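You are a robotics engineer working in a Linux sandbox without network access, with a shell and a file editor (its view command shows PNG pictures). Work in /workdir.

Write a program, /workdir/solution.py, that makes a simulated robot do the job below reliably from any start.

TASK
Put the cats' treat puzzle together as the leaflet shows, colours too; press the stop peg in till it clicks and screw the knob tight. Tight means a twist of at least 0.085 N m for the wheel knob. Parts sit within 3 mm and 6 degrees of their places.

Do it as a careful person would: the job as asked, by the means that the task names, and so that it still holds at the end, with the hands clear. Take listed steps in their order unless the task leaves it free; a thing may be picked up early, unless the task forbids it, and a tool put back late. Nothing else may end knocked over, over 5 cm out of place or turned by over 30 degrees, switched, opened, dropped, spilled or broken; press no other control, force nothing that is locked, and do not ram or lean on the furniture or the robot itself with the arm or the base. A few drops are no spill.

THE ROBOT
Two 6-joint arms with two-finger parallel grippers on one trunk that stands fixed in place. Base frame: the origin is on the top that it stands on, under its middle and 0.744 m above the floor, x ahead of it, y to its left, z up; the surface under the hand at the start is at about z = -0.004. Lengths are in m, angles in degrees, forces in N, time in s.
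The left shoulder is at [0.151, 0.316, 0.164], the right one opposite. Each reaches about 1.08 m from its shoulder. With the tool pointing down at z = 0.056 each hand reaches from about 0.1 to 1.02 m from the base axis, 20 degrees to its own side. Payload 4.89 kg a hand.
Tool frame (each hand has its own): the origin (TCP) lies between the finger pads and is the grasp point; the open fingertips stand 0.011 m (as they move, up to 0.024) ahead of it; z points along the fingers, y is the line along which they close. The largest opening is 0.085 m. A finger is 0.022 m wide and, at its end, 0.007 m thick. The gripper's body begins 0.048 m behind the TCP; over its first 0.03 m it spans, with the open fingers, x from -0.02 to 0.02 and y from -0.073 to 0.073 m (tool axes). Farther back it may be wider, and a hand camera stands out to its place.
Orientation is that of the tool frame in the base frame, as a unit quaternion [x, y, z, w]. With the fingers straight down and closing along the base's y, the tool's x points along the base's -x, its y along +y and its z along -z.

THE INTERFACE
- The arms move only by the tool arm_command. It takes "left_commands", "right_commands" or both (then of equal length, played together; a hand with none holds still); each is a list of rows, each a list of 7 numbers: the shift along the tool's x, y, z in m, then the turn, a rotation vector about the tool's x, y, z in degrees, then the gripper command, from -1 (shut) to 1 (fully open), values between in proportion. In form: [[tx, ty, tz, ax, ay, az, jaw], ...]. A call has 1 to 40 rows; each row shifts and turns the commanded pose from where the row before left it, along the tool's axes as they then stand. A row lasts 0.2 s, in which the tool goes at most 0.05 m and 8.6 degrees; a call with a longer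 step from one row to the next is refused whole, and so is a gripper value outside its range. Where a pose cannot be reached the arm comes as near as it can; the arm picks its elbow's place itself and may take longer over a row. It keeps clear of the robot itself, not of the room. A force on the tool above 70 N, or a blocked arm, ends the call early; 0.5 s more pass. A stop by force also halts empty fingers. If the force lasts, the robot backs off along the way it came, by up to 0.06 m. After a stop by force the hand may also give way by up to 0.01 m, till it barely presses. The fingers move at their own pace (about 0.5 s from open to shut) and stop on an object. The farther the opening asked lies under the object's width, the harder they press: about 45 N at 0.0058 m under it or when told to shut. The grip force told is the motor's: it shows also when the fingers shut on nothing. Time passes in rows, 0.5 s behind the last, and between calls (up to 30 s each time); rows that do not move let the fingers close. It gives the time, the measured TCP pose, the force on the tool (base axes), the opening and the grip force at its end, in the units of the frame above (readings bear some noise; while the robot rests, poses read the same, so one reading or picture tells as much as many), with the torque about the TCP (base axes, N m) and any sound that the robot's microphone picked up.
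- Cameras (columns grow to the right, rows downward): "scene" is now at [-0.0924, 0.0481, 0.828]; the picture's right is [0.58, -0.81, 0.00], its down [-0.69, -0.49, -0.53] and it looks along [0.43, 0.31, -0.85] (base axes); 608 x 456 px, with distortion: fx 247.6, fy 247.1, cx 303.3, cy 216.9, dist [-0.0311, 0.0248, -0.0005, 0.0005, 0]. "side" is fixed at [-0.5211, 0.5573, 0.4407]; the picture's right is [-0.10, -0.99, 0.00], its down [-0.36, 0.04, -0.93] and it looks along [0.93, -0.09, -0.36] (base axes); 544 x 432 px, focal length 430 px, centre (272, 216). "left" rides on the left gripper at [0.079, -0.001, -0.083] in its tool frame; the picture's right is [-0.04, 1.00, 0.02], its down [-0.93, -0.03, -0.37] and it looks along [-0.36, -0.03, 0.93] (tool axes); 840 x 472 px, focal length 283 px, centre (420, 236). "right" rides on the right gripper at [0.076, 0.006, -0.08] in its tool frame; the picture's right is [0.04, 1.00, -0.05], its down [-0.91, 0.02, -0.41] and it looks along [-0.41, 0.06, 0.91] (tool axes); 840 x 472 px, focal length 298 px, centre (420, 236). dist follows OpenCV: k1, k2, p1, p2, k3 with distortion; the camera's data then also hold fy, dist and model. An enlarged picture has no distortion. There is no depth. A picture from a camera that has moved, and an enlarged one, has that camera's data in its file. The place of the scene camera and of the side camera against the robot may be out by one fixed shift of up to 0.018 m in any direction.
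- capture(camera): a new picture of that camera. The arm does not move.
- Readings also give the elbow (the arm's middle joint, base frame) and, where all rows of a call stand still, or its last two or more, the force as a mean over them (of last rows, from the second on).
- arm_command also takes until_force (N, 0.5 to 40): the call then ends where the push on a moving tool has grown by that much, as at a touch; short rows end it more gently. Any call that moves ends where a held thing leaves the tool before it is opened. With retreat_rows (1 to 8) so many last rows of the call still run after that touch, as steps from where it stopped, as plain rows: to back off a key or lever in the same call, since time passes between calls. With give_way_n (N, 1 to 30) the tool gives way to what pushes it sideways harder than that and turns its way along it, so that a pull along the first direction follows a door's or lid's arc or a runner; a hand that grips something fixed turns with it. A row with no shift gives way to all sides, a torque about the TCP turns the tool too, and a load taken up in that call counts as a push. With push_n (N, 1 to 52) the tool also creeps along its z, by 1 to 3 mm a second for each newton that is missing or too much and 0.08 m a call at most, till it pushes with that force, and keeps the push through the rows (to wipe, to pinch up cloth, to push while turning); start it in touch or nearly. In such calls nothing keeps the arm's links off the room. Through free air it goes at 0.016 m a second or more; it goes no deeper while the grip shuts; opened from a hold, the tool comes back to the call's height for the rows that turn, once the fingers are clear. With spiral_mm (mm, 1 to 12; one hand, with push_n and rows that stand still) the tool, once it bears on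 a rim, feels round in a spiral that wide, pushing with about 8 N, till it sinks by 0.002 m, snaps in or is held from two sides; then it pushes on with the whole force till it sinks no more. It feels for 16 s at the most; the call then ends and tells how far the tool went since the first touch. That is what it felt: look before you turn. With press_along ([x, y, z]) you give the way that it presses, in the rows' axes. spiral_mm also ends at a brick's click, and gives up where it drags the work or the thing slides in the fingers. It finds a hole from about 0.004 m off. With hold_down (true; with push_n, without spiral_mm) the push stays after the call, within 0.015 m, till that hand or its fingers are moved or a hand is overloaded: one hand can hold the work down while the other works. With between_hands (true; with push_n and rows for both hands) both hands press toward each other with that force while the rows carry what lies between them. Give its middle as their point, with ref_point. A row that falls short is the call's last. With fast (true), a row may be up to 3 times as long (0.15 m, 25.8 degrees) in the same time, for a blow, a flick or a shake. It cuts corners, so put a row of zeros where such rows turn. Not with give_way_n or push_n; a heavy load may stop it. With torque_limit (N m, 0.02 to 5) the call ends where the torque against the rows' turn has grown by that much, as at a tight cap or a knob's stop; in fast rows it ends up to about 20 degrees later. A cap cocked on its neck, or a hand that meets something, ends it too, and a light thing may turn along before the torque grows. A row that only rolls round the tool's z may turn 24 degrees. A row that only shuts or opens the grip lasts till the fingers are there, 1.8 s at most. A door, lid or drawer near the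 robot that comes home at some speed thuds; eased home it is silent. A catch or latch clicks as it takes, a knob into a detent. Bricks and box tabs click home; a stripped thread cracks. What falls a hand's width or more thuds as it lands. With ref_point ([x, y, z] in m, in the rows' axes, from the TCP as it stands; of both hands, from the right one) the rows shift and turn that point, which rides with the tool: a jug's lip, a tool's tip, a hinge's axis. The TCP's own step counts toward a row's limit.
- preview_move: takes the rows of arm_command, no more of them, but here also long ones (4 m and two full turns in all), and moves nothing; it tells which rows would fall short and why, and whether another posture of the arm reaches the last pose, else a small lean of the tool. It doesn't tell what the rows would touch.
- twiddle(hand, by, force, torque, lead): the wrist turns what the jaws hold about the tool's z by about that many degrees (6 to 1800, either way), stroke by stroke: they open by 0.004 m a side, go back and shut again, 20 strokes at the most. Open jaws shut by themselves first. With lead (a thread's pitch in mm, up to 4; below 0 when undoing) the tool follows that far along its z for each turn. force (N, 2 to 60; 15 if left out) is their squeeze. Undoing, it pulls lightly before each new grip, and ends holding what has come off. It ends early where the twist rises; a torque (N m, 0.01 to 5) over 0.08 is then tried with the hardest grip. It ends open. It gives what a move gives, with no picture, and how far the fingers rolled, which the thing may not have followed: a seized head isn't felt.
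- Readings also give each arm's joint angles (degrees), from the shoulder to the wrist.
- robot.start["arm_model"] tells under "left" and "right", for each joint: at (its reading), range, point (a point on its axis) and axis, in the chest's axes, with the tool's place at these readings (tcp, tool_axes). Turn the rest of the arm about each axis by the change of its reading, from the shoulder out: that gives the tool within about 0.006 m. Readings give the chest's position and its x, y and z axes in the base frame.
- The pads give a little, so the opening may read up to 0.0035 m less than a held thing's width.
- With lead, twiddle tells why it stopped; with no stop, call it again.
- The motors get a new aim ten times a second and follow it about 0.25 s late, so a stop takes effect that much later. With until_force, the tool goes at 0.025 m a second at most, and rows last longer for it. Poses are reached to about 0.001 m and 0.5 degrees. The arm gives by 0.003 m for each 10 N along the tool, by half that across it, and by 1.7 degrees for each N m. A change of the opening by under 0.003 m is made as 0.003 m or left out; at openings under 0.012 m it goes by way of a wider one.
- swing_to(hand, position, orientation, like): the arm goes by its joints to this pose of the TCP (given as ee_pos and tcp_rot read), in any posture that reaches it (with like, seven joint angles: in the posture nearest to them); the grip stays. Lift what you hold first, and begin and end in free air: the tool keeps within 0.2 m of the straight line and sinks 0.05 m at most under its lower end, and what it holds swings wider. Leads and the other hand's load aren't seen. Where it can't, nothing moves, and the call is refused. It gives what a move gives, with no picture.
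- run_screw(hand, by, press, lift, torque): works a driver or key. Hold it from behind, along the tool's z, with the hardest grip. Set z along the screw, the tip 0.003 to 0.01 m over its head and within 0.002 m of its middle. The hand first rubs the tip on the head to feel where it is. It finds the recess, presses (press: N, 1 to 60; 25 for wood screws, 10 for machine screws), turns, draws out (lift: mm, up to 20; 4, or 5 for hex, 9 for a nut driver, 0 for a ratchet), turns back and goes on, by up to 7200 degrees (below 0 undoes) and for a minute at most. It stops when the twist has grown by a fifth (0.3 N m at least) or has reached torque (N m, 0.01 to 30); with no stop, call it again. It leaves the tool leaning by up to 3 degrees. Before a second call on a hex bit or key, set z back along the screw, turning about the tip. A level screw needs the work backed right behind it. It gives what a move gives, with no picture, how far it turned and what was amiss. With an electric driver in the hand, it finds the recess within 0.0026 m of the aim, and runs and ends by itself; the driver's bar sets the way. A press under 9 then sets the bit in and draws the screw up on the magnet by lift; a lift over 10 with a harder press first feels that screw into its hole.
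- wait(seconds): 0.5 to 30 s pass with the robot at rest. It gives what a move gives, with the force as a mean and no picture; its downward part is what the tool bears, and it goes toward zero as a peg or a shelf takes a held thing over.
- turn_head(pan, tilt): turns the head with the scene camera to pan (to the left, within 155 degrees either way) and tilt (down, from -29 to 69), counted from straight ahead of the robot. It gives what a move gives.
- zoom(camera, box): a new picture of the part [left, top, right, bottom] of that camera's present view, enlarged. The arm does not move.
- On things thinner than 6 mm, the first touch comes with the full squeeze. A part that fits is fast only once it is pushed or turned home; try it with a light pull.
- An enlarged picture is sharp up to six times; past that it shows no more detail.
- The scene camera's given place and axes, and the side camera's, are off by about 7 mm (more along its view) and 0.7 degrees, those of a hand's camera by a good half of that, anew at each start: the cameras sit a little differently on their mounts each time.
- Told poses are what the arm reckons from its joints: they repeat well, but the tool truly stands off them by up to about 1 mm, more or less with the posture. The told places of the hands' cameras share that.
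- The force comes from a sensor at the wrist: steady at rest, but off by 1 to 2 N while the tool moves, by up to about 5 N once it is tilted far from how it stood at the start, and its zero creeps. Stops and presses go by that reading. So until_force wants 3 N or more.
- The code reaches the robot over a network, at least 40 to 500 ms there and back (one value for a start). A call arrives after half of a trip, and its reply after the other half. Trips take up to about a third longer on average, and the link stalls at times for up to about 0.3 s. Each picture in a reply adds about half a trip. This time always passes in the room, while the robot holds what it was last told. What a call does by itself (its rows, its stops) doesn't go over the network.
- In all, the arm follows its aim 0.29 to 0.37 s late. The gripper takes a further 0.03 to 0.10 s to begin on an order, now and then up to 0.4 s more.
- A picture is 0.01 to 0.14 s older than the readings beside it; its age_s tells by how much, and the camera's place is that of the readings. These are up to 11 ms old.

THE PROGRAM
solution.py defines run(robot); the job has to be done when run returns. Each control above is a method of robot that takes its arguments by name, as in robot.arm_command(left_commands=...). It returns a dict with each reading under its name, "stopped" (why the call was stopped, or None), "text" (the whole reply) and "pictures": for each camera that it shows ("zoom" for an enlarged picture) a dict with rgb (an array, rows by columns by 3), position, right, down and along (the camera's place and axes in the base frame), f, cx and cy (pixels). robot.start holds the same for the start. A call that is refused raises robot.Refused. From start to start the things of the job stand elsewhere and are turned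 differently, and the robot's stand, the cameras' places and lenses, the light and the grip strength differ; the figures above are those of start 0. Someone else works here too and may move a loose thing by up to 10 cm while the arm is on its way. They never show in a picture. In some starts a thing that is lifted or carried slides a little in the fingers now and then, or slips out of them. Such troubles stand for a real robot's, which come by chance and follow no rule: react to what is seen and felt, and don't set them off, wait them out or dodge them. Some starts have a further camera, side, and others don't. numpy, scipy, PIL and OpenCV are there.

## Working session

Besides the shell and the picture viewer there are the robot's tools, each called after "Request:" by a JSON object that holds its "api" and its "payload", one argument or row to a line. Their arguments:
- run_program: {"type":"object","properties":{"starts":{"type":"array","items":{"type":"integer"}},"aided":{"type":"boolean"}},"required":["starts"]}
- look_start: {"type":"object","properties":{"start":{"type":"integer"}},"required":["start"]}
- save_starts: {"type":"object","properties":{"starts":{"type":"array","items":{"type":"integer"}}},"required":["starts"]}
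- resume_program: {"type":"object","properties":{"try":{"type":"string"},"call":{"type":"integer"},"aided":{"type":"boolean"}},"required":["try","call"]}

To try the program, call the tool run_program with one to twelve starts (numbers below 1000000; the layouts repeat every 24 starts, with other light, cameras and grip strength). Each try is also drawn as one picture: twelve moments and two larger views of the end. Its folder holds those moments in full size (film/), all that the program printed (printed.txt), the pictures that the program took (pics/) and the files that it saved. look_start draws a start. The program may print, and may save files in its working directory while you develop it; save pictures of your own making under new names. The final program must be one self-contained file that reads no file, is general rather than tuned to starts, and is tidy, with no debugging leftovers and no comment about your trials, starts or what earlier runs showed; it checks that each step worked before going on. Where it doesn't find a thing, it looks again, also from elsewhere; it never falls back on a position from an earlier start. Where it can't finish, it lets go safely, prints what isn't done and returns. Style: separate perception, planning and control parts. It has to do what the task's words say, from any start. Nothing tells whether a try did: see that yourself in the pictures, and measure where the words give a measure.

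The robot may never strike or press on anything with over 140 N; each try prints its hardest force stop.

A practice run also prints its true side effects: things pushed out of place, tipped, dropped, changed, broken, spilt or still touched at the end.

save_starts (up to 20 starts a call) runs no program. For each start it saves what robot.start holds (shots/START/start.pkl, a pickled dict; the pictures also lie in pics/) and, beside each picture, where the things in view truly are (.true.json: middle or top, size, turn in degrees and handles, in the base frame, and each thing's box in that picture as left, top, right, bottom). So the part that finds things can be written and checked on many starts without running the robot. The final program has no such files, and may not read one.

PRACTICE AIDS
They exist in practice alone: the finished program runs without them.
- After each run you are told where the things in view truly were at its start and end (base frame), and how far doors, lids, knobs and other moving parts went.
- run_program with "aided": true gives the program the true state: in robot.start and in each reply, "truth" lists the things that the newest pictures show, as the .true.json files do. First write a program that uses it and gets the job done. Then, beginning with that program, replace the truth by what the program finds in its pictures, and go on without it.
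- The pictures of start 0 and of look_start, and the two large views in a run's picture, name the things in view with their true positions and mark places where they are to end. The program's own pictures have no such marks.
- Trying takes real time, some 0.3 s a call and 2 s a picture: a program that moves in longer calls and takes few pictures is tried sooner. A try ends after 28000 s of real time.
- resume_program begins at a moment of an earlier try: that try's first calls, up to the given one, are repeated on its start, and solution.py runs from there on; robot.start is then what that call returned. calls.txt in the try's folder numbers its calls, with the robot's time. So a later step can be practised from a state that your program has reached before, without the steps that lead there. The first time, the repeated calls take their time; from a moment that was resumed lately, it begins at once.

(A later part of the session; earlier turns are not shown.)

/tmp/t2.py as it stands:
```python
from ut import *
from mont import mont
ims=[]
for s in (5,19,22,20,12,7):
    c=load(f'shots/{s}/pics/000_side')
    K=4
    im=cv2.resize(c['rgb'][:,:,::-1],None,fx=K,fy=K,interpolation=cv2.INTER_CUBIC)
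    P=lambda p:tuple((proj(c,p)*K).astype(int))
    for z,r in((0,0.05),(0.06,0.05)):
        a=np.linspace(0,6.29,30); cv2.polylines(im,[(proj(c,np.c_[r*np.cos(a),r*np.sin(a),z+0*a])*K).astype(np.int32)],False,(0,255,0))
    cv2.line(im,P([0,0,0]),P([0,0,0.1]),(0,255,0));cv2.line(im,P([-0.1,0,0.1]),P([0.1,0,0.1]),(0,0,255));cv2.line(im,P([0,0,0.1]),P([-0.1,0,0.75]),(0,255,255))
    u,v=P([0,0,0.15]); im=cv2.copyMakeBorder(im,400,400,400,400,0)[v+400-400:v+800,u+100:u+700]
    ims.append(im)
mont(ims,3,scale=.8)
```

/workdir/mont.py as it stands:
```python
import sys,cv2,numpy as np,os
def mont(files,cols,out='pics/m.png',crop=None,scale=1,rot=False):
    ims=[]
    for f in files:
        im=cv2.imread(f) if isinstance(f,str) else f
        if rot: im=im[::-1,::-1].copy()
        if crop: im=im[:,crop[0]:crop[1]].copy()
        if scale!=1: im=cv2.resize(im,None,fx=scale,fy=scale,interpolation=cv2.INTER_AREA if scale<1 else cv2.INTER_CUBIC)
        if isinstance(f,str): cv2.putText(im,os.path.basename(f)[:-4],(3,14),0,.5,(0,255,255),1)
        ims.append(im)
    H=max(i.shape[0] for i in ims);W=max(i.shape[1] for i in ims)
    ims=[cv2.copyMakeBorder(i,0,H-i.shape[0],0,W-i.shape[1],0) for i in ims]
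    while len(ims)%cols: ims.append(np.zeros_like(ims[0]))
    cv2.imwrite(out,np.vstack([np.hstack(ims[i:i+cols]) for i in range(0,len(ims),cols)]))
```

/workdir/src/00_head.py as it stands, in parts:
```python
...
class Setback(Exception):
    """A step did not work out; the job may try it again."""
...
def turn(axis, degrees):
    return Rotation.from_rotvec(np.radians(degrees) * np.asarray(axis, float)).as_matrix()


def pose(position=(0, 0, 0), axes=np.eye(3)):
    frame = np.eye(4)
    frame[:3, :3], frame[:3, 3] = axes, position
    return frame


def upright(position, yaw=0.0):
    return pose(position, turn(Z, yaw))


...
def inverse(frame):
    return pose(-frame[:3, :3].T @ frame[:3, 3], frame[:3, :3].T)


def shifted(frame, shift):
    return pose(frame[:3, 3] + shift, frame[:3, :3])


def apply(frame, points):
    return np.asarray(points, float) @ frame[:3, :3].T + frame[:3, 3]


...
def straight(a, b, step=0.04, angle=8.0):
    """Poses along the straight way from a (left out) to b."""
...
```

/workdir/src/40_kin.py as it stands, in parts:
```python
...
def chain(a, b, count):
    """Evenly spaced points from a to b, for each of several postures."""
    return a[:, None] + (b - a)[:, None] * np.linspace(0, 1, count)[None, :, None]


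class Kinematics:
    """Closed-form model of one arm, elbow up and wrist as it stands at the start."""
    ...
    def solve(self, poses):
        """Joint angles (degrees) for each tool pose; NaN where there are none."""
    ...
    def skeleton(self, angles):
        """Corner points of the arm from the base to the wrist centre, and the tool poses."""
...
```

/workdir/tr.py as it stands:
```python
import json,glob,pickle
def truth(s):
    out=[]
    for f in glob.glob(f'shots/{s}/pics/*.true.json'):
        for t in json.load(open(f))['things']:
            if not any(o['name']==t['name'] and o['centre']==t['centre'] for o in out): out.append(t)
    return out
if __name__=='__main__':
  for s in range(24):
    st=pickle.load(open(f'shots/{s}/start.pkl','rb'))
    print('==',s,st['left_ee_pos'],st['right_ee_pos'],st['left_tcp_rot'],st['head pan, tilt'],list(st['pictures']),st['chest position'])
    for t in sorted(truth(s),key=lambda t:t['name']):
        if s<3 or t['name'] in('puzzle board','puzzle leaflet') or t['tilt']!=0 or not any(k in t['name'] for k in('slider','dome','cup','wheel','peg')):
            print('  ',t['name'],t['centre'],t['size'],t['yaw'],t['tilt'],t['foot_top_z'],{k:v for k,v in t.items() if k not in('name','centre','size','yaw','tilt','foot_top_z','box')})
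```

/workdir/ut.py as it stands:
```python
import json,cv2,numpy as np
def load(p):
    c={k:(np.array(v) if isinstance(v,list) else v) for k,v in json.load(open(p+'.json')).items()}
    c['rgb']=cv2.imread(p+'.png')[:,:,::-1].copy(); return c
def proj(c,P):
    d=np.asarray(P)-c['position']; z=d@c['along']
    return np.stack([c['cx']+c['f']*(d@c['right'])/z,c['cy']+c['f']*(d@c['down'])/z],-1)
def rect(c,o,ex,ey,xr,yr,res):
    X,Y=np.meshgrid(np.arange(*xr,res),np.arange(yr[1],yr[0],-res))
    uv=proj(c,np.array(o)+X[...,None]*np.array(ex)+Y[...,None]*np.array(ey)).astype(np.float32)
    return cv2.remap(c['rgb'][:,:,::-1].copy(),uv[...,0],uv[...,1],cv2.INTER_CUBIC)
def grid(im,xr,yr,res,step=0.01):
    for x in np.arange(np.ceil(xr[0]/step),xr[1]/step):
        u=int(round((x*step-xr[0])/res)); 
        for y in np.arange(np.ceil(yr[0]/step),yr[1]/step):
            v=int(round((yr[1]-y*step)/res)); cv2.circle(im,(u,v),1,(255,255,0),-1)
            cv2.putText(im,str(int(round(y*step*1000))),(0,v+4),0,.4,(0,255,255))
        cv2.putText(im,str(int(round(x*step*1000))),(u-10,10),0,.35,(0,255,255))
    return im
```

View /workdir/pics/m.png

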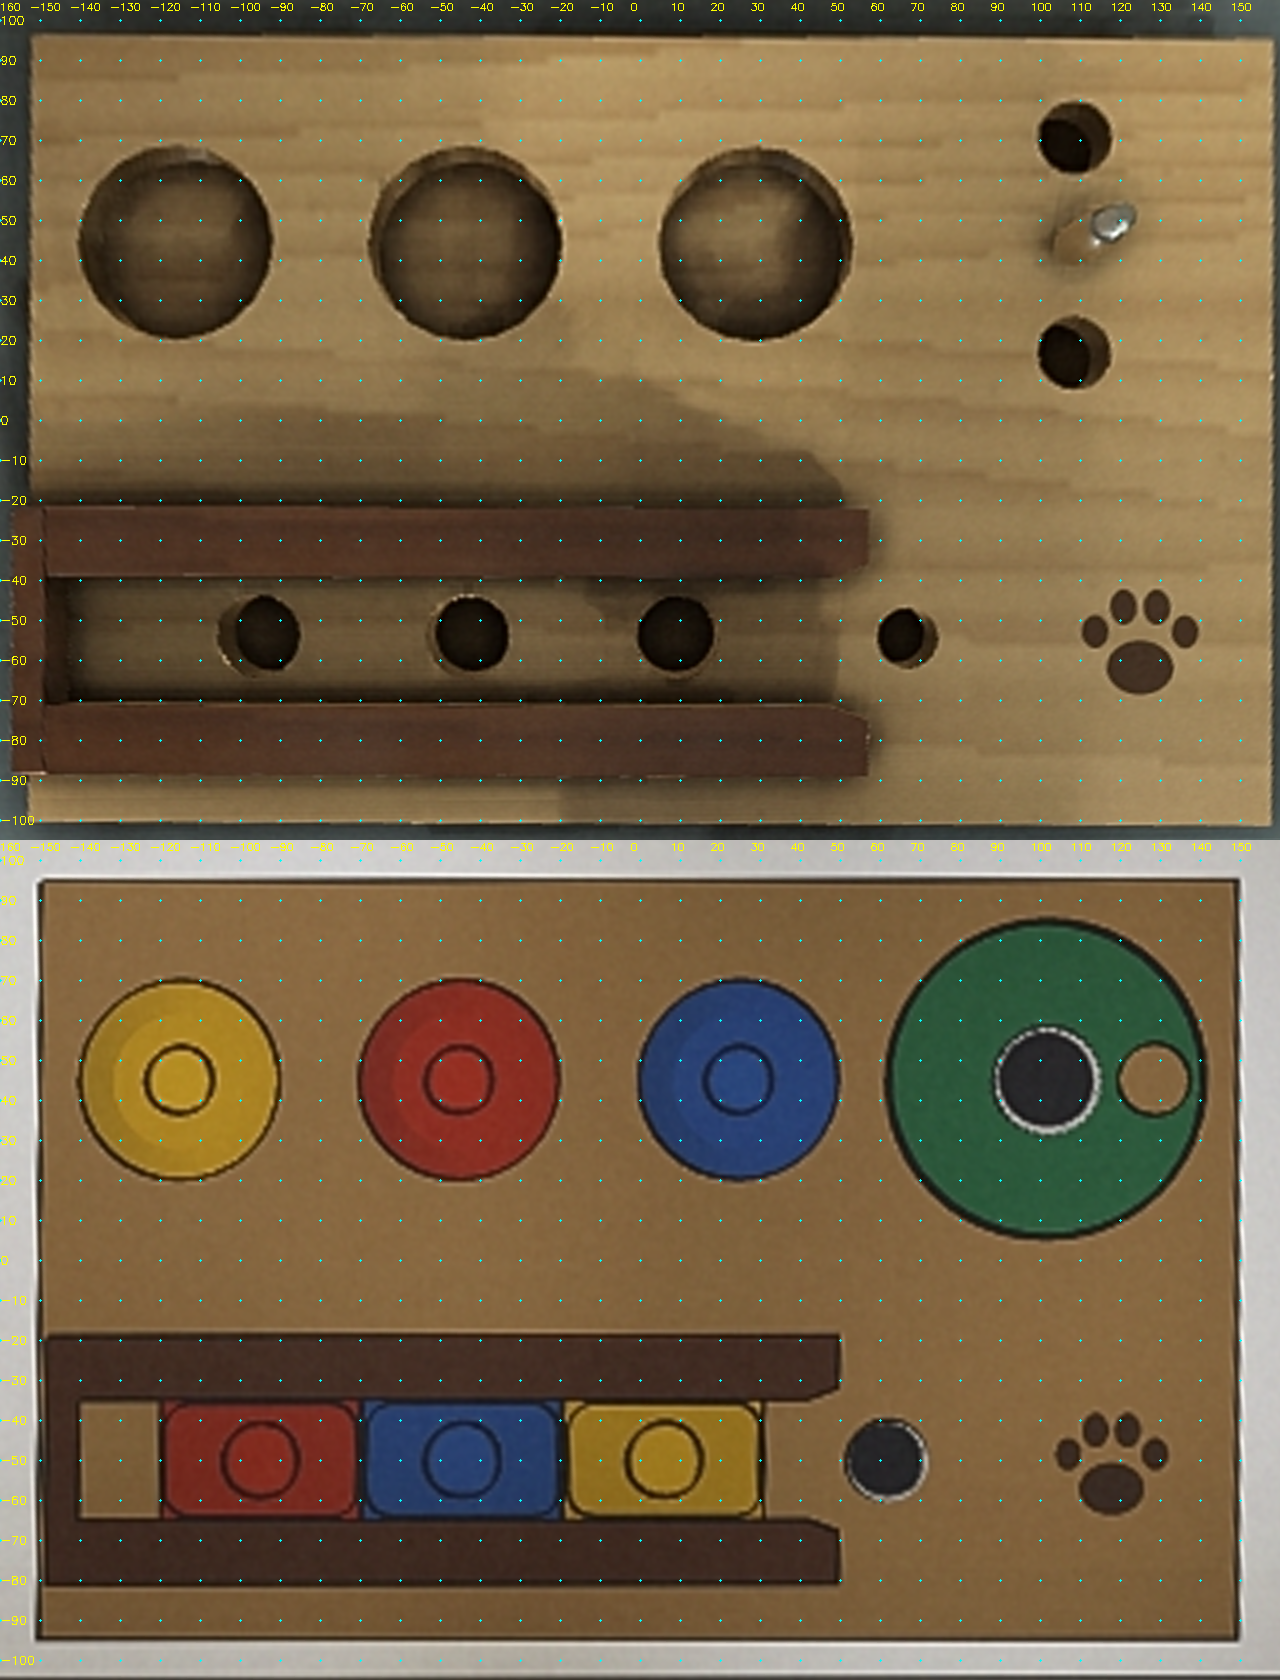

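```bash
cd /workdir; rm pics/m.png; python3 - < /tmp/t2.py
```

```text
(no output)
```

View /workdir/pics/m.png

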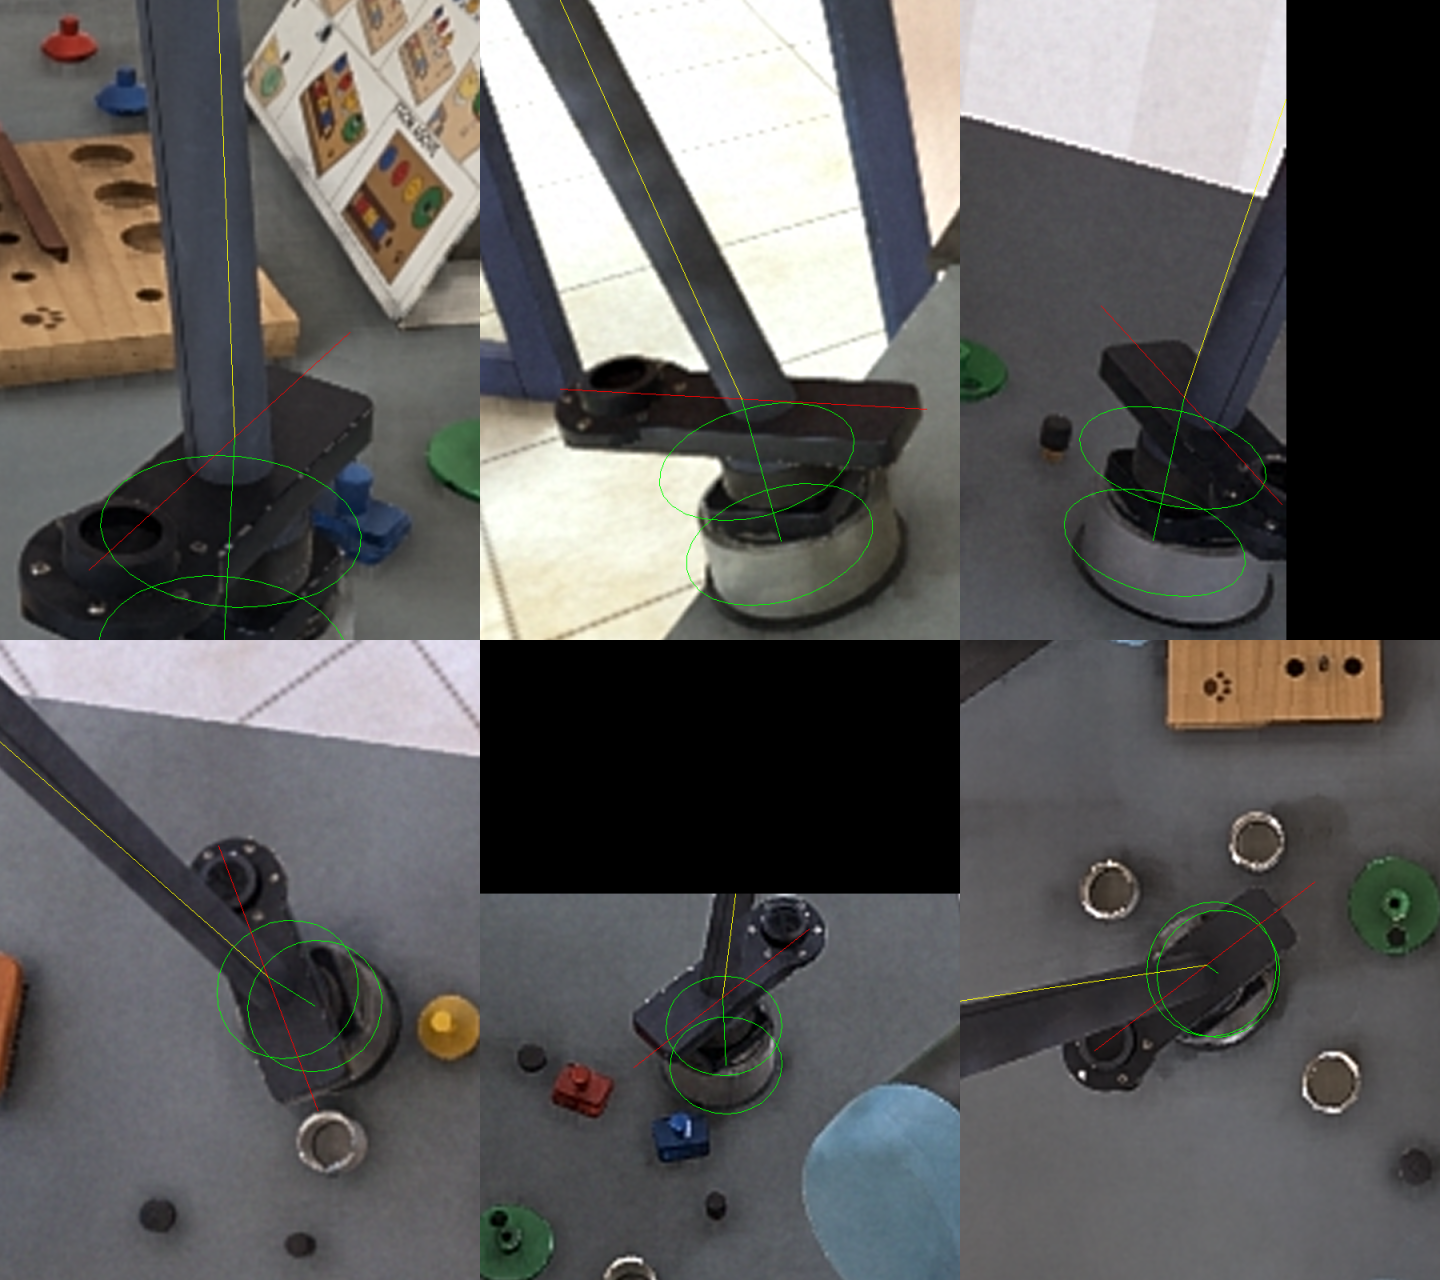

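```bash
cd /workdir; rm pics/m.png; python3 - <<'E'
from ut import *
from mont import mont
ims=[]
for s in (0,2,5,6,8,10,12,19,21,22,23,7):
    c=load(f'shots/{s}/pics/000_scene')
    K=np.array([[c['f'],0,c['cx']],[0,c['fy'],c['cy']],[0,0,1]]); c['rgb']=cv2.undistort(c['rgb'],K,c['dist'])
    xr=(-1.3,.8);yr=(-.5,1.3)
    im=rect(c,[0,0,-.004],[0,-1,0],[1,0,0],xr,yr,.005)
    for x in np.arange(-1.2,.81,.2):
        for y in np.arange(-.4,1.3,.2): cv2.circle(im,(int((x-xr[0])/.005),int((yr[1]-y)/.005)),3 if abs(x)+abs(y)<.01 else 1,(0,255,255),-1)
    cv2.putText(im,str(s),(5,25),0,.8,(0,255,0),2)
    ims.append(im)
mont(ims,4)
import json
print({json.load(open(f'shots/{s}/pics/000_scene.json'))['model'] for s in range(24)},[json.load(open(f'shots/{s}/pics/000_scene.json'))['f'] for s in range(24)])
import pickle
from scipy.spatial.transform import Rotation as R
np.set_printoptions(precision=3,suppress=True)
A=[]
for s in range(24):
    st=pickle.load(open(f'shots/{s}/start.pkl','rb'))
    for h in('left','right'):
        c=st['pictures'][h];r=R.from_quat(st[h+'_tcp_rot']).inv();A.append([*r.apply(c['position']-st[h+'_ee_pos']),*r.apply(c['along']),c['f'],*c['rgb'].shape[:2],'dist' in c])
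print(np.min(A,0),np.max(A,0))
E
```

```text
{'radial'} [247.6, 233.3, 233.2, 301.6, 287.8, 265.4, 301.2, 321.9, 230.4, 264.5, 316.5, 249.0, 306.4, 276.6, 289.3, 289.1, 274.2, 301.4, 283.5, 282.6, 292.8, 261.8, 343.7, 238.6]
[  0.075  -0.005  -0.086  -0.506  -0.068   0.861 263.5   472.    840.
   0.   ] [  0.086   0.006  -0.079  -0.351   0.068   0.936 327.4   472.    840.
   0.   ]
```

View /workdir/pics/m.png

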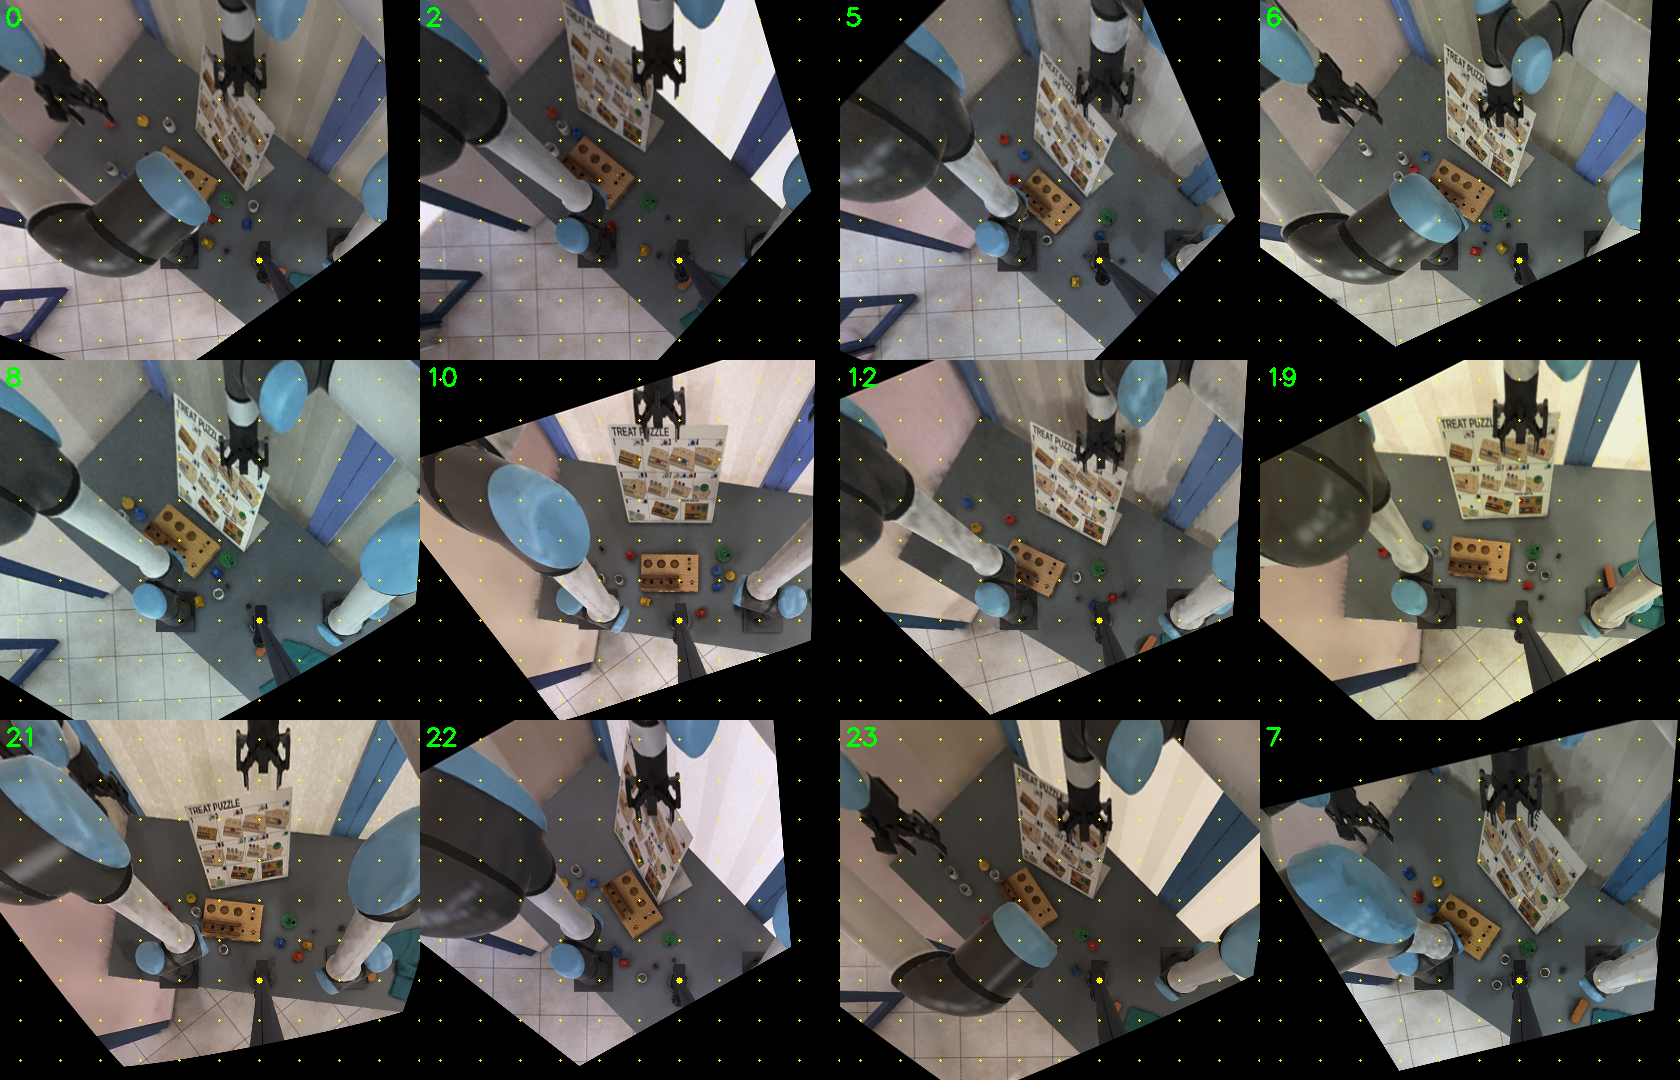

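```bash
cd /workdir; cat > src/10_model.py <<'E'
# ======================================================================================
# What the puzzle looks like, in mm for a board 300 mm long; the true scale is measured
# ======================================================================================

def ring(radius, z, centre=(0, 0), count=48):
    a = np.arange(count) * 2 * np.pi / count
    return np.c_[centre[0] + radius * np.cos(a), centre[1] + radius * np.sin(a), np.full(count, z)]


def lathe(*profile):
    """Corner points of a convex round solid, from (radius, height) pairs."""
    return np.vstack([ring(radius, z) for radius, z in profile])


def slab(length, width, corner, low, high):
    """Corner points of a plate with rounded corners."""
    return np.vstack([ring(corner, z, (i * (length / 2 - corner), j * (width / 2 - corner)), 16)
                      for z in (low, high) for i in (-1, 1) for j in (-1, 1)])


@dataclass(eq=False)
class Shape:
    """A kind of part; its origin is the middle of the face that it stands on."""
    name: str
    solids: list          # convex pieces
    grip_width: float
    grip_low: float       # how far down the fingertips go
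    period: float = 0.0   # degrees after which it looks the same again; 0 if it is round

    def __post_init__(self):
        self.points = np.vstack(self.solids)
        self.height = self.points[:, 2].max()
        self.radius = np.linalg.norm(self.points[:, :2], axis=1).max()


SLIDER = Shape("slider", [slab(50, 44, 4, 0, 5.5), slab(49, 29, 6, 5.5, 13.5), lathe((7.5, 13.5), (7.5, 21)),
                          lathe((7.5, 21), (9.5, 24), (9.5, 32), (7.5, 34))], 19, 17, 180)
CUP = Shape("cup", [lathe((21, 0), (23, 2), (23, 29), (22, 30))], 46, 18)
DOME = Shape("dome", [lathe((17, 0), (19, 2), (19, 7)), lathe((25, 7), (25, 10), (16, 18), (7, 21)),
                      lathe((7, 21), (8.5, 23), (8.5, 33), (6.5, 35))], 17, 23)
PEG = Shape("stop peg", [lathe((5.5, 0), (7, 2), (7, 12)), lathe((10, 12), (10, 28), (8, 30))], 20, 15)
WHEEL = Shape("wheel", [lathe((40, 0), (40, 5), (39, 6)), lathe((12, 6), (12, 17), (11, 18))], 24, 8, 360)
KNOB = Shape("knob", [lathe((13.5, 0), (13.5, 17))], 27, 5)

BOARD_SIZE = np.array([300.0, 190.0, 26.0])
WELLS = [(-115.0, 45.0), (-45.0, 45.0), (25.0, 45.0)]
WELL_RADIUS, WELL_DEPTH = 23.6, 14.0
TRACK_Y = -50.0
SLIDER_STOPS = [(-95.0, TRACK_Y), (-44.5, TRACK_Y), (6.0, TRACK_Y)]
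RAIL_ENDS, RAIL_OUTER, RAIL_INNER, RAIL_HEIGHT = (-148.0, 50.0), 31.0, 15.3, 13.0
PEG_HOLE, PEG_HOLE_RADIUS, PEG_DEPTH = (62.0, TRACK_Y), 7.2, 12.0
STUD, STUD_HEIGHT = (102.0, 45.0), 28.0
TREAT_HOLE_OFFSET, TREAT_HOLE_RADIUS = 26.5, 9.0
DOME_DEPTH = 7.0

# The leaflet is measured in its own width; its origin is the middle of its lower edge.
LEAFLET_LEAN, LEAFLET_HEIGHT, LEAFLET_DEPTH = 54.0, 0.775, 0.46


@dataclass(eq=False)
class Part:
    shape: Shape
    colour: str
    frame: np.ndarray
    score: float = 1.0
    fitted: bool = False

    @property
    def position(self):
        return self.frame[:3, 3]


@dataclass
class Scene:
    """All that is known of the table. The board's origin is the middle of its top face."""
    table: float = 0.0
    scale: float = MM
    board: np.ndarray = None
    leaflet: np.ndarray = None
    leaflet_width: float = 0.0
    walls: list = field(default_factory=list)
    parts: list = field(default_factory=list)

    def on_board(self, place, height=0.0, yaw=0.0):
        return self.board @ upright(np.array([*place, height]) * self.scale, yaw)


E
cat > src/41_space.py <<'E'
def fingertip(opening):
    """How far the fingertips stand ahead of the TCP; they swing forward as the jaws shut."""
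    return np.sqrt(0.0575 ** 2 - (opening / 2 - 0.0057) ** 2) - 0.033


def hand_spheres(opening):
    """Rows of x, y, z, radius in the tool frame that cover the gripper and its camera."""
    tip, half = fingertip(opening), opening / 2
    finger = [(x, half + 0.004, tip - back, 0.0045) for x in (-0.007, 0.007) for back in (0.0045, 0.013, 0.022)]
    finger += [(0, half + 0.008, tip - 0.036, 0.013), (0, half + 0.019, tip - 0.050, 0.016),
               (0, half / 2 + 0.033, -0.050, 0.020), (0, 0.050, -0.075, 0.022)]
    body = [(0, 0, -0.085, 0.040), (0, 0, -0.120, 0.044), (-0.052, 0, -0.110, 0.024),
            (0.060, 0, -0.112, 0.014), (0.087, 0, -0.096, 0.026)]
    return np.array(finger + [(x, -y, z, r) for x, y, z, r in finger] + body)


def box(frame, half, margin=0.0):
    """Signed distance to a box, as a function of points; likewise the three below."""
    into = inverse(frame)

    def distance(points):
        over = np.abs(apply(into, points)) - half
        return np.linalg.norm(np.maximum(over, 0), axis=-1) + np.minimum(over.max(-1), 0) - margin
    return distance


def drum(frame, radius, half_height, margin=0.0):
    into = inverse(frame)

    def distance(points):
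        local = apply(into, points)
        wide, high = np.hypot(local[..., 0], local[..., 1]) - radius, np.abs(local[..., 2]) - half_height
        return np.hypot(np.maximum(wide, 0), np.maximum(high, 0)) + np.minimum(np.maximum(wide, high), 0) - margin
    return distance


def rod(a, b, radius):
    a, along = np.array(a, float), np.subtract(b, a)

    def distance(points):
        share = np.clip((points - a) @ along / (along @ along), 0, 1)
        return np.linalg.norm(points - a - share[..., None] * along, axis=-1) - radius
    return distance


def convex(normals, points_on_faces, margin=0.0):
    normals = np.array(normals, float)
    offsets = (normals * points_on_faces).sum(1)
    return lambda points: (points @ normals.T - offsets).max(-1) - margin


MAST = [((0, 0, 0), (0, 0, 0.022), 0.056), ((-0.095, -0.012, 0.085), (0.068, -0.012, 0.085), 0.017),
        ((-0.095, 0.012, 0.085), (0.068, 0.012, 0.085), 0.017), ((0, 0, 0.09), (-0.11, 0, 0.75), 0.022)]
HEAD = ((-0.13, 0, 0.74), (-0.13, 0, 0.86), 0.10)
LINK_RADII = (0.066, 0.050, 0.064, 0.042, 0.048, 0.048)


class Body:
    """The room that one arm takes up."""

    def __init__(self, kinematics):
        self.kinematics = kinematics
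        self.column = (kinematics.base * [1, 1, 0], kinematics.base, 0.074)
        self.plate = (pose(kinematics.base * [1, 1, 0]), np.array([0.1, 0.1, 0.012]))

    def rods(self, angles):
        """The links of one posture as (end, end, radius)."""
        joints, tools = self.kinematics.skeleton(angles)
        joints = [joint[0] for joint in joints] + [apply(tools[0], (0, 0, -0.09))]
        return [self.column] + list(zip(joints, joints[1:], LINK_RADII + (0.044,)))

    def spheres(self, angles, extra):
        """Centres and radii for the upper links, and the same for the wrist with the spheres of extra."""
        (base, shoulder, elbow, inner, first, second, centre), tools = self.kinematics.skeleton(angles)
        flange = tools[:, :3, 3] - 0.155 * tools[:, :3, 2]
        upper = [(chain(base, shoulder, 3)[:, 1:], 0), (chain(shoulder, elbow, 8)[:, 1:-1], 1),
                 (chain(elbow, inner, 3), 2), (chain(inner, first, 9)[:, 1:-1], 3)]
        wrist = [(chain(first, second, 4), 4), (chain(second, centre, 3)[:, 1:], 5),
                 (chain(centre, flange, 3)[:, 1:], 3)]
        carried = np.einsum("nij,mj->nmi", tools[:, :3, :3], extra[:, :3]) + tools[:, None, :3, 3]

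        def gather(links):
            return (np.hstack([points for points, _ in links]),
                    np.concatenate([np.full(points.shape[1], LINK_RADII[k]) for points, k in links]))
        return gather(upper), gather(wrist), (carried, extra[:, 3])


class Space:
    """Tells how much room one arm has at tool poses, over and above the safety margins."""

    def __init__(self, scene, body, other, other_angles=None, without=None):
        self.body, self.kinematics, self.table = body, body.kinematics, scene.table
        others = [other.column] if other_angles is None else other.rods(other_angles)
        self.tall = [rod(a, b, r + 0.012) for a, b, r in MAST + [HEAD] + others]
        self.tall += [convex([normal], [point], 0.015) for point, normal in scene.walls]
        self.low = [convex([Z], [Z * scene.table], -0.003), rod(*body.column[:2], body.column[2] + 0.012),
                    box(*body.plate), box(*other.plate)]
        if scene.leaflet is not None:
            self.tall.append(self._leaflet(scene))
        if scene.board is not None:
            self.low += self._board(scene)
        for part in scene.parts:
            if part is not without:
                self.low += self._part(part, scene.scale)

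    @staticmethod
    def _leaflet(scene):
        face = turn(X, LEAFLET_LEAN)
        normals = np.array([face[:, 2], X, -X, Y, Z]) @ scene.leaflet[:3, :3].T
        points = np.array([0 * X, X / 2, -X / 2, Y * LEAFLET_DEPTH, face[:, 1] * LEAFLET_HEIGHT])
        return convex(normals, apply(scene.leaflet, points * scene.leaflet_width), 0.012)

    @staticmethod
    def _board(scene):
        s = scene.scale
        rails = np.array([np.ptp(RAIL_ENDS) / 2, RAIL_OUTER, RAIL_HEIGHT])
        return [box(scene.on_board((0, 0), -BOARD_SIZE[2] / 2), BOARD_SIZE * s / 2),
                box(scene.on_board((np.mean(RAIL_ENDS), TRACK_Y)), rails * s),
                drum(scene.on_board(STUD), 5 * s, STUD_HEIGHT * s)]

    @staticmethod
    def _part(part, scale):
        pieces = []
        for solid in part.shape.solids:
            low, high = solid.min(0) * scale, solid.max(0) * scale
            frame, half = part.frame @ pose((low + high) / 2), (high - low) / 2
            margin = 0.0 if part.fitted else 0.003
            is_round = abs(half[0] - half[1]) < MM
            pieces.append(drum(frame, half[0], half[2], margin) if is_round else box(frame, half, margin))
        return pieces

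    def room(self, poses, opening, load=None):
        """Clearance in m at each pose; negative where it collides or cannot be reached."""
        angles = self.kinematics.solve(poses)
        slack = self.kinematics.slack(angles)
        room = np.full(len(angles), -1.0)
        fine = slack > 2.0
        if not fine.any():
            return room
        extra = hand_spheres(opening) if load is None else np.vstack([hand_spheres(opening), load])
        upper, wrist, hand = self.body.spheres(angles[fine], extra)
        outer = np.hstack([wrist[0], hand[0]]), np.r_[wrist[1] + 0.012, hand[1]]
        whole = np.hstack([upper[0], outer[0]]), np.r_[upper[1] + 0.012, outer[1]]
        gaps = [(distance(whole[0]) - whole[1]).min(1) for distance in self.tall]
        gaps += [(distance(outer[0]) - outer[1]).min(1) for distance in self.low]
        own = np.linalg.norm(outer[0][:, :, None] - upper[0][:, None, :7], axis=-1)
        gaps.append((own - outer[1][:, None] - upper[1][:7]).min((1, 2)) - 0.008)
        room[fine] = np.min(gaps, axis=0)
        return room

    def swing(self, a, b):
        """Poses along the way that turns each joint evenly from pose a to pose b."""
        start, end = self.kinematics.solve([a, b])
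        if np.isnan(start + end).any():
            return [b]
        dense = self.kinematics.skeleton(np.linspace(start, end, 400))[1]
        steps = np.maximum(np.linalg.norm(np.diff(dense[:, :3, 3], axis=0), axis=1) / 0.040,
                           np.degrees(np.linalg.norm(np.diff(dense[:, :3, :3], axis=0), axis=(1, 2))) / 10.0)
        covered = np.cumsum(steps)
        marks = np.linspace(0, covered[-1], int(covered[-1]) + 2)[1:-1]
        return list(dense[np.searchsorted(covered, marks) + 1]) + [b]

    def tucked(self, azimuth, height, reach=0.36, roll=0.0):
        """Pose with the hand pointing down, drawn in near the arm's base."""
        kin = self.kinematics
        position = kin.base * [1, 1, 0] + turn(Z, azimuth) @ [reach, kin.wrist_offset, height]
        return pose(position, downward(azimuth - kin.side * roll))

    def routes(self, start, goal, opening, load=None):
        """Yields free ways from start to goal, the most direct first."""
        ends = self.room([start, goal], opening, load)
        if ends[1] < -0.5:
            return
        angles = self.kinematics.solve([start, goal])
        for reach, rise in itertools.product((None, 0.42, 0.33, 0.55), (0.0, 0.14, 0.22, 0.32, 0.42)):
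            height = self.table + rise
            stops = [shifted(end, Z * max(0.0, height - end[2, 3])) for end in (start, goal)]
            if reach:
                vias = [self.tucked(self.kinematics.side * q[0], max(height, 0.12), reach, q[5]) for q in angles]
                stops = [stops[0], *vias, stops[1]]
            stops = [stop for stop, room in zip(stops, self.room(stops, opening, load)) if room > -0.5]
            stops = [start] + stops + [goal]
            way = [p for a, b in zip(stops, stops[1:]) if gap(a, b) > (1e-5, 0) for p in self.swing(a, b)] or [goal]
            away = np.linalg.norm(np.array(way)[:, None, :3, 3] - [start[:3, 3], goal[:3, 3]], axis=-1)
            needed = np.minimum(0.012, (ends - 0.002 + 0.08 * away).min(1))
            if (self.room(way, opening, load) >= needed).all():
                yield way


def downward(yaw, tilt=0.0):
    """Tool axes with the fingers down; a positive tilt lifts the camera's side."""
    return turn(Z, yaw) @ np.diag([-1.0, 1.0, -1.0]) @ turn(Y, tilt)


E
cat > dev.py <<'E'
import glob,pickle,json,sys
for _f in sorted(glob.glob('/workdir/src/*.py')): exec(compile(open(_f).read(),_f,'exec'))
exec(open('/workdir/aid.py').read())
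from tr import truth
np.set_printoptions(precision=3,suppress=True,linewidth=160)
def start(s): return pickle.load(open(f'/workdir/shots/{s}/start.pkl','rb'))
E
cat > aid.py <<'E'
def true_scene(things):
    sc=Scene()
    b=[t for t in things if t['name']=='puzzle board'][0]
    sc.scale=(b['size'][0]+b['size'][1])/490; sc.table=b['foot_top_z'][0]
    sc.board=upright([*b['centre'][:2],sc.table+BOARD_SIZE[2]*sc.scale],b['yaw'])
    for t in things:
        n=t['name']
        if n=='puzzle leaflet':
            sc.leaflet=upright([*t['centre'][:2],sc.table],t['yaw'])@pose([0,-t['size'][1]/2,0]); sc.leaflet_width=t['size'][0]
        sh={'slider':SLIDER,'cup':CUP,'dome':DOME,'peg':PEG,'wheel':WHEEL,'knob':KNOB}.get(n.split()[-1])
        if sh:
            col={CUP:'steel',PEG:'black',KNOB:'black',WHEEL:'green'}.get(sh,n.split()[0])
            sc.parts.append(Part(sh,col,upright([*t['centre'][:2],t['foot_top_z'][0]],t['yaw'])))
    return sc
E
python3 - <<'E'
from dev import *
print(downward(0,30))
for s in range(24):
    st=start(s);sc=true_scene(truth(s))
    B={h:Body(Kinematics(st['arm_model'][h],np.array(st['chest position']))) for h in('left','right')}
    def best(fr,sh,part):
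        out=''
        for h,o in(('left','right'),('right','left')):
            sp=Space(sc,B[h],B[o],without=part);r='-'
            for tilt in(0,15,30,45,60):
                w=sh.grip_width*sc.scale
                P=[]
                for y in range(0,360,15):
                    A=downward(y,tilt);P.append(pose(fr[:3,3]+Z*(sh.grip_low*sc.scale+0.011*np.sin(np.radians(tilt)))-A[:,2]*fingertip(w),A))
                if (sp.room(P,w+0.014)>0).sum()>0: r=str(tilt//15);break
            out+=r
        return out
    print(s,' '.join(p.shape.name[:3]+best(p.frame,p.shape,p) for p in sc.parts),'|',*[best(sc.on_board(pl,z),sh,None) for pl,z,sh in((SLIDER_STOPS[0],0,SLIDER),((85,-50),0,SLIDER),(WELLS[0],-14,CUP),(WELLS[2],-14,CUP),(STUD,18,KNOB))])
E
```

```text
[[-0.866  0.    -0.5  ]
 [ 0.     1.     0.   ]
 [ 0.5    0.    -0.866]]
0 sli00 cup00 dom0- sli20 cup0- dom0- sli10 cup0- dom0- whe00 sto0- kno10 | 02 00 02 00 00
1 sli0- cup0- dom0- sli0- cup10 dom00 sli21 cup0- dom0- whe00 sto00 kno00 | 02 00 02 00 00
2 sli21 cup0- dom0- sli00 cup0- dom0- sli32 cup0- dom0- whe00 sto00 kno01 | 02 00 02 00 00
3 sli0- cup0- dom00 sli10 cup02 dom02 sli00 cup0- dom0- whe00 sto00 kno11 | 01 00 01 00 00
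4 sli0- cup02 dom03 sli00 cup10 dom0- sli00 cup0- dom0- whe00 sto00 kno01 | 00 00 00 00 00
5 sli01 cup10 dom0- sli01 cup02 dom03 sli00 cup20 dom01 whe00 sto22 kno20 | 00 00 00 00 00
6 sli00 cup0- dom02 sli01 cup0- dom02 sli10 cup0- dom03 whe00 sto00 kno00 | 00 00 00 00 00
7 sli03 cup02 dom00 sli02 cup10 dom01 sli01 cup00 dom03 whe00 kno01 | 00 00 00 00 00
8 sli0- cup02 dom0- sli22 cup10 dom0- sli00 cup0- dom0- whe00 sto00 kno11 | 02 00 02 00 00
9 sli0- cup03 dom00 sli0- cup0- dom03 sli10 cup00 dom0- whe00 sto00 kno00 | 01 00 01 00 00
10 sli10 cup11 dom00 sli00 cup10 dom00 sli00 cup21 dom00 whe00 sto00 kno22 | 00 00 00 00 00
11 sli10 cup0- dom0- sli10 cup0- dom0- sli32 cup0- dom0- whe00 sto00 kno22 | 02 00 02 00 00
12 sli11 cup02 dom0- sli0- cup12 dom0- sli00 cup00 dom02 whe00 sto00 kno00 | 10 10 00 00 00
13 sli0- cup01 dom10 sli00 cup0- dom02 sli10 cup0- dom0- whe00 sto01 kno11 | 00 00 00 00 00
14 sli00 cup02 dom0- sli00 cup03 dom00 sli0- cup0- dom0- whe00 sto22 kno22 | 01 00 01 00 00
15 sli03 cup21 dom0- sli0- cup00 dom0- sli00 cup0- dom0- whe00 sto00 kno01 | 02 00 01 00 00
16 sli00 cup02 dom0- sli00 cup01 dom20 sli0- cup0- dom01 whe00 sto01 kno02 | 00 00 00 00 00
17 sli00 cup00 dom03 sli02 cup0- dom0- sli20 cup0- dom0- whe00 sto00 kno01 | 01 00 01 00 00
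18 sli10 cup03 dom0- sli00 cup0- dom0- sli0- cup10 dom0- whe00 sto00 kno22 | 01 10 01 00 00
19 sli02 cup00 dom01 sli22 cup00 dom01 sli00 cup00 dom0- whe00 sto00 kno00 | 00 00 00 00 00
20 sli01 cup00 dom02 sli02 cup22 dom02 sli0- cup02 dom0- whe00 sto00 kno00 | 00 10 00 00 00
21 sli01 cup00 dom00 sli01 cup00 dom00 sli00 cup33 dom03 whe00 sto01 kno01 | 00 00 00 00 00
22 sli20 cup03 dom01 sli01 cup01 dom03 sli10 cup02 dom0- whe00 sto11 kno01 | 00 00 00 00 00
23 sli00 cup02 dom0- sli01 cup0- sli02 cup0- dom00 whe00 sto0- kno22 | 01 00 00 00 00
```

```bash
cd /workdir; cat > src/60_control.py <<'E'
# ======================================================================================
# Control
# ======================================================================================

WIDE_OPEN = 0.085


class Link:
    """The robot, together with its newest readings."""

    def __init__(self, robot):
        self.robot, self.readings = robot, dict(robot.start)

    def call(self, name, **arguments):
        try:
            reply = getattr(self.robot, name)(**arguments)
        except self.robot.Refused as refusal:
            raise Setback(f"{name} was refused: {refusal}") from refusal
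        self.readings.update(reply)
        return reply


class Arm:
    """Moves one arm and reads its sensors."""

    def __init__(self, link, name):
        self.link, self.name = link, name
        chest = np.array(link.readings["chest position"])
        self.body = Body(Kinematics(link.readings["arm_model"][name], chest))
        self.asked_opening = WIDE_OPEN

    def _reading(self, what):
        return np.array(self.link.readings[f"{self.name}_{what}"], float)

    @property
    def tool(self):
        return pose(self._reading("ee_pos"), Rotation.from_quat(self._reading("tcp_rot")).as_matrix())

    @property
    def angles(self):
        return np.delete(self._reading("joint angles"), 2)

    @property
    def opening(self):
        return float(self._reading("opening"))

    @property
    def force(self):
        return self._reading("force")

    @property
    def torque(self):
        return self._reading("ft_torque")

    def _rows(self, poses):
        jaw = float(np.clip(2 * self.asked_opening / WIDE_OPEN - 1, -1, 1))
        steps = [inverse(a) @ b for a, b in zip([self.tool] + poses, poses)]
        return [[*step[:3, 3].tolist(), *Rotation.from_matrix(step[:3, :3]).as_rotvec(degrees=True).tolist(), jaw]
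                for step in steps]

    def command(self, poses, **guards):
        return self.link.call("arm_command", **{f"{self.name}_commands": self._rows(poses)}, **guards)

    def can_follow(self, poses):
        """Asks the robot whether it would get along these poses without meeting itself."""
        stride = -(-len(poses) // 40)
        rows = self._rows(poses[::-1][::stride][::-1])
        return "fall short" not in self.link.call("preview_move", **{f"{self.name}_commands": rows})["text"]

    def follow(self, poses):
        """Goes along poses through free air."""
        for first in range(0, len(poses), 36):
            stretch = poses[first:first + 36]
            reply = self.command(straight(self.tool, stretch[0], 0.048, 8.4) + stretch[1:])
            distance, angle = gap(self.tool, stretch[-1])
            if reply["stopped"] or distance > 0.008 or angle > 3:
                raise Setback(f"the {self.name} arm stopped short: {reply['stopped']}")


E
cat > build.py <<'E'
import glob,sys
txt=''.join(open(f).read() for f in sorted(glob.glob('src/*.py')))
for f in sys.argv[1:]: txt+='\n\n'+open(f).read()
open('solution.py','w').write(txt.rstrip()+'\n')
compile(txt,'solution.py','exec')
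E
cat > x_probe.py <<'E'
import pickle,time
def run(robot):
    np.set_printoptions(precision=2,suppress=True,linewidth=160)
    link=Link(robot);L=Arm(link,'left');Rr=Arm(link,'right')
    sc=true_scene(robot.start['truth'])
    def go(a,o,T): a.follow(next(Space(sc,a.body,o.body,o.angles).routes(a.tool,T,a.opening)))
    go(Rr,L,Space(sc,Rr.body,L.body).tucked(-20,0.35))
    T=pose([0.33,0.2,0.25],downward(0))
    go(L,Rr,T)
    err=lambda T:(np.r_[(L.tool[:3,3]-T[:3,3])/MM,gap(L.tool,T)[1]])
    rng=np.random.default_rng(0)
    for i in range(5):
        T=pose([0.33,0.2,0.2]+rng.uniform(-.03,.03,3),downward(rng.uniform(-20,20)))
        for k in range(4):
            L.command(straight(L.tool,T));print('corr',i,k,err(T))
        robot.wait(seconds=2);link.call('wait',seconds=.5);print('wait',err(T))
        L.command([L.tool]);print('zero',err(T))
        T2=shifted(T,-Z*.03);r=L.command(straight(L.tool,T2,.004),until_force=4);print('down',err(T2),r['stopped'])
    go(L,Rr,pose([0.33,0.2,0.25],downward(0)))
    L.asked_opening=0.04;L.command([L.tool]);print(L.opening)
    empty=Scene(table=-.005);sp=Space(empty,L.body,Rr.body,Rr.angles)
    out=[];t0=time.time()
    while len(out)<400:
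        c=[(0,0),(0,0),(0.06,.42),(0.06,.42),(0.06,-.42)][len(out)%5]
        a=rng.uniform(-2,2);r=rng.uniform(.06,.17)
        G=pose([c[0]+r*np.cos(a),c[1]+r*np.sin(a),0.03],downward(rng.uniform(0,360),rng.choice([0,15,30,45])))
        rm=sp.room([G],.04)[0]
        if not -0.02<rm<0.005: continue
        d=np.array([np.cos(a),np.sin(a),0])
        Pre=shifted(G,d*.06)
        if sp.room([Pre],.04)[0]<0.015: continue
        way=next(sp.routes(L.tool,Pre,.04),None)
        if way is None: continue
        st=-(-len(way)//20);way=way[::-1][::st][::-1]+straight(Pre,shifted(G,-d*.02),.00421)
        txt=robot.preview_move(left_commands=L._rows(way))['text']
        out.append((way,txt))
    print(time.time()-t0)
    pickle.dump((out,Rr.angles),open('probe.pkl','wb'))
E
python3 build.py aid.py x_probe.py
```

```text
(no output)
```

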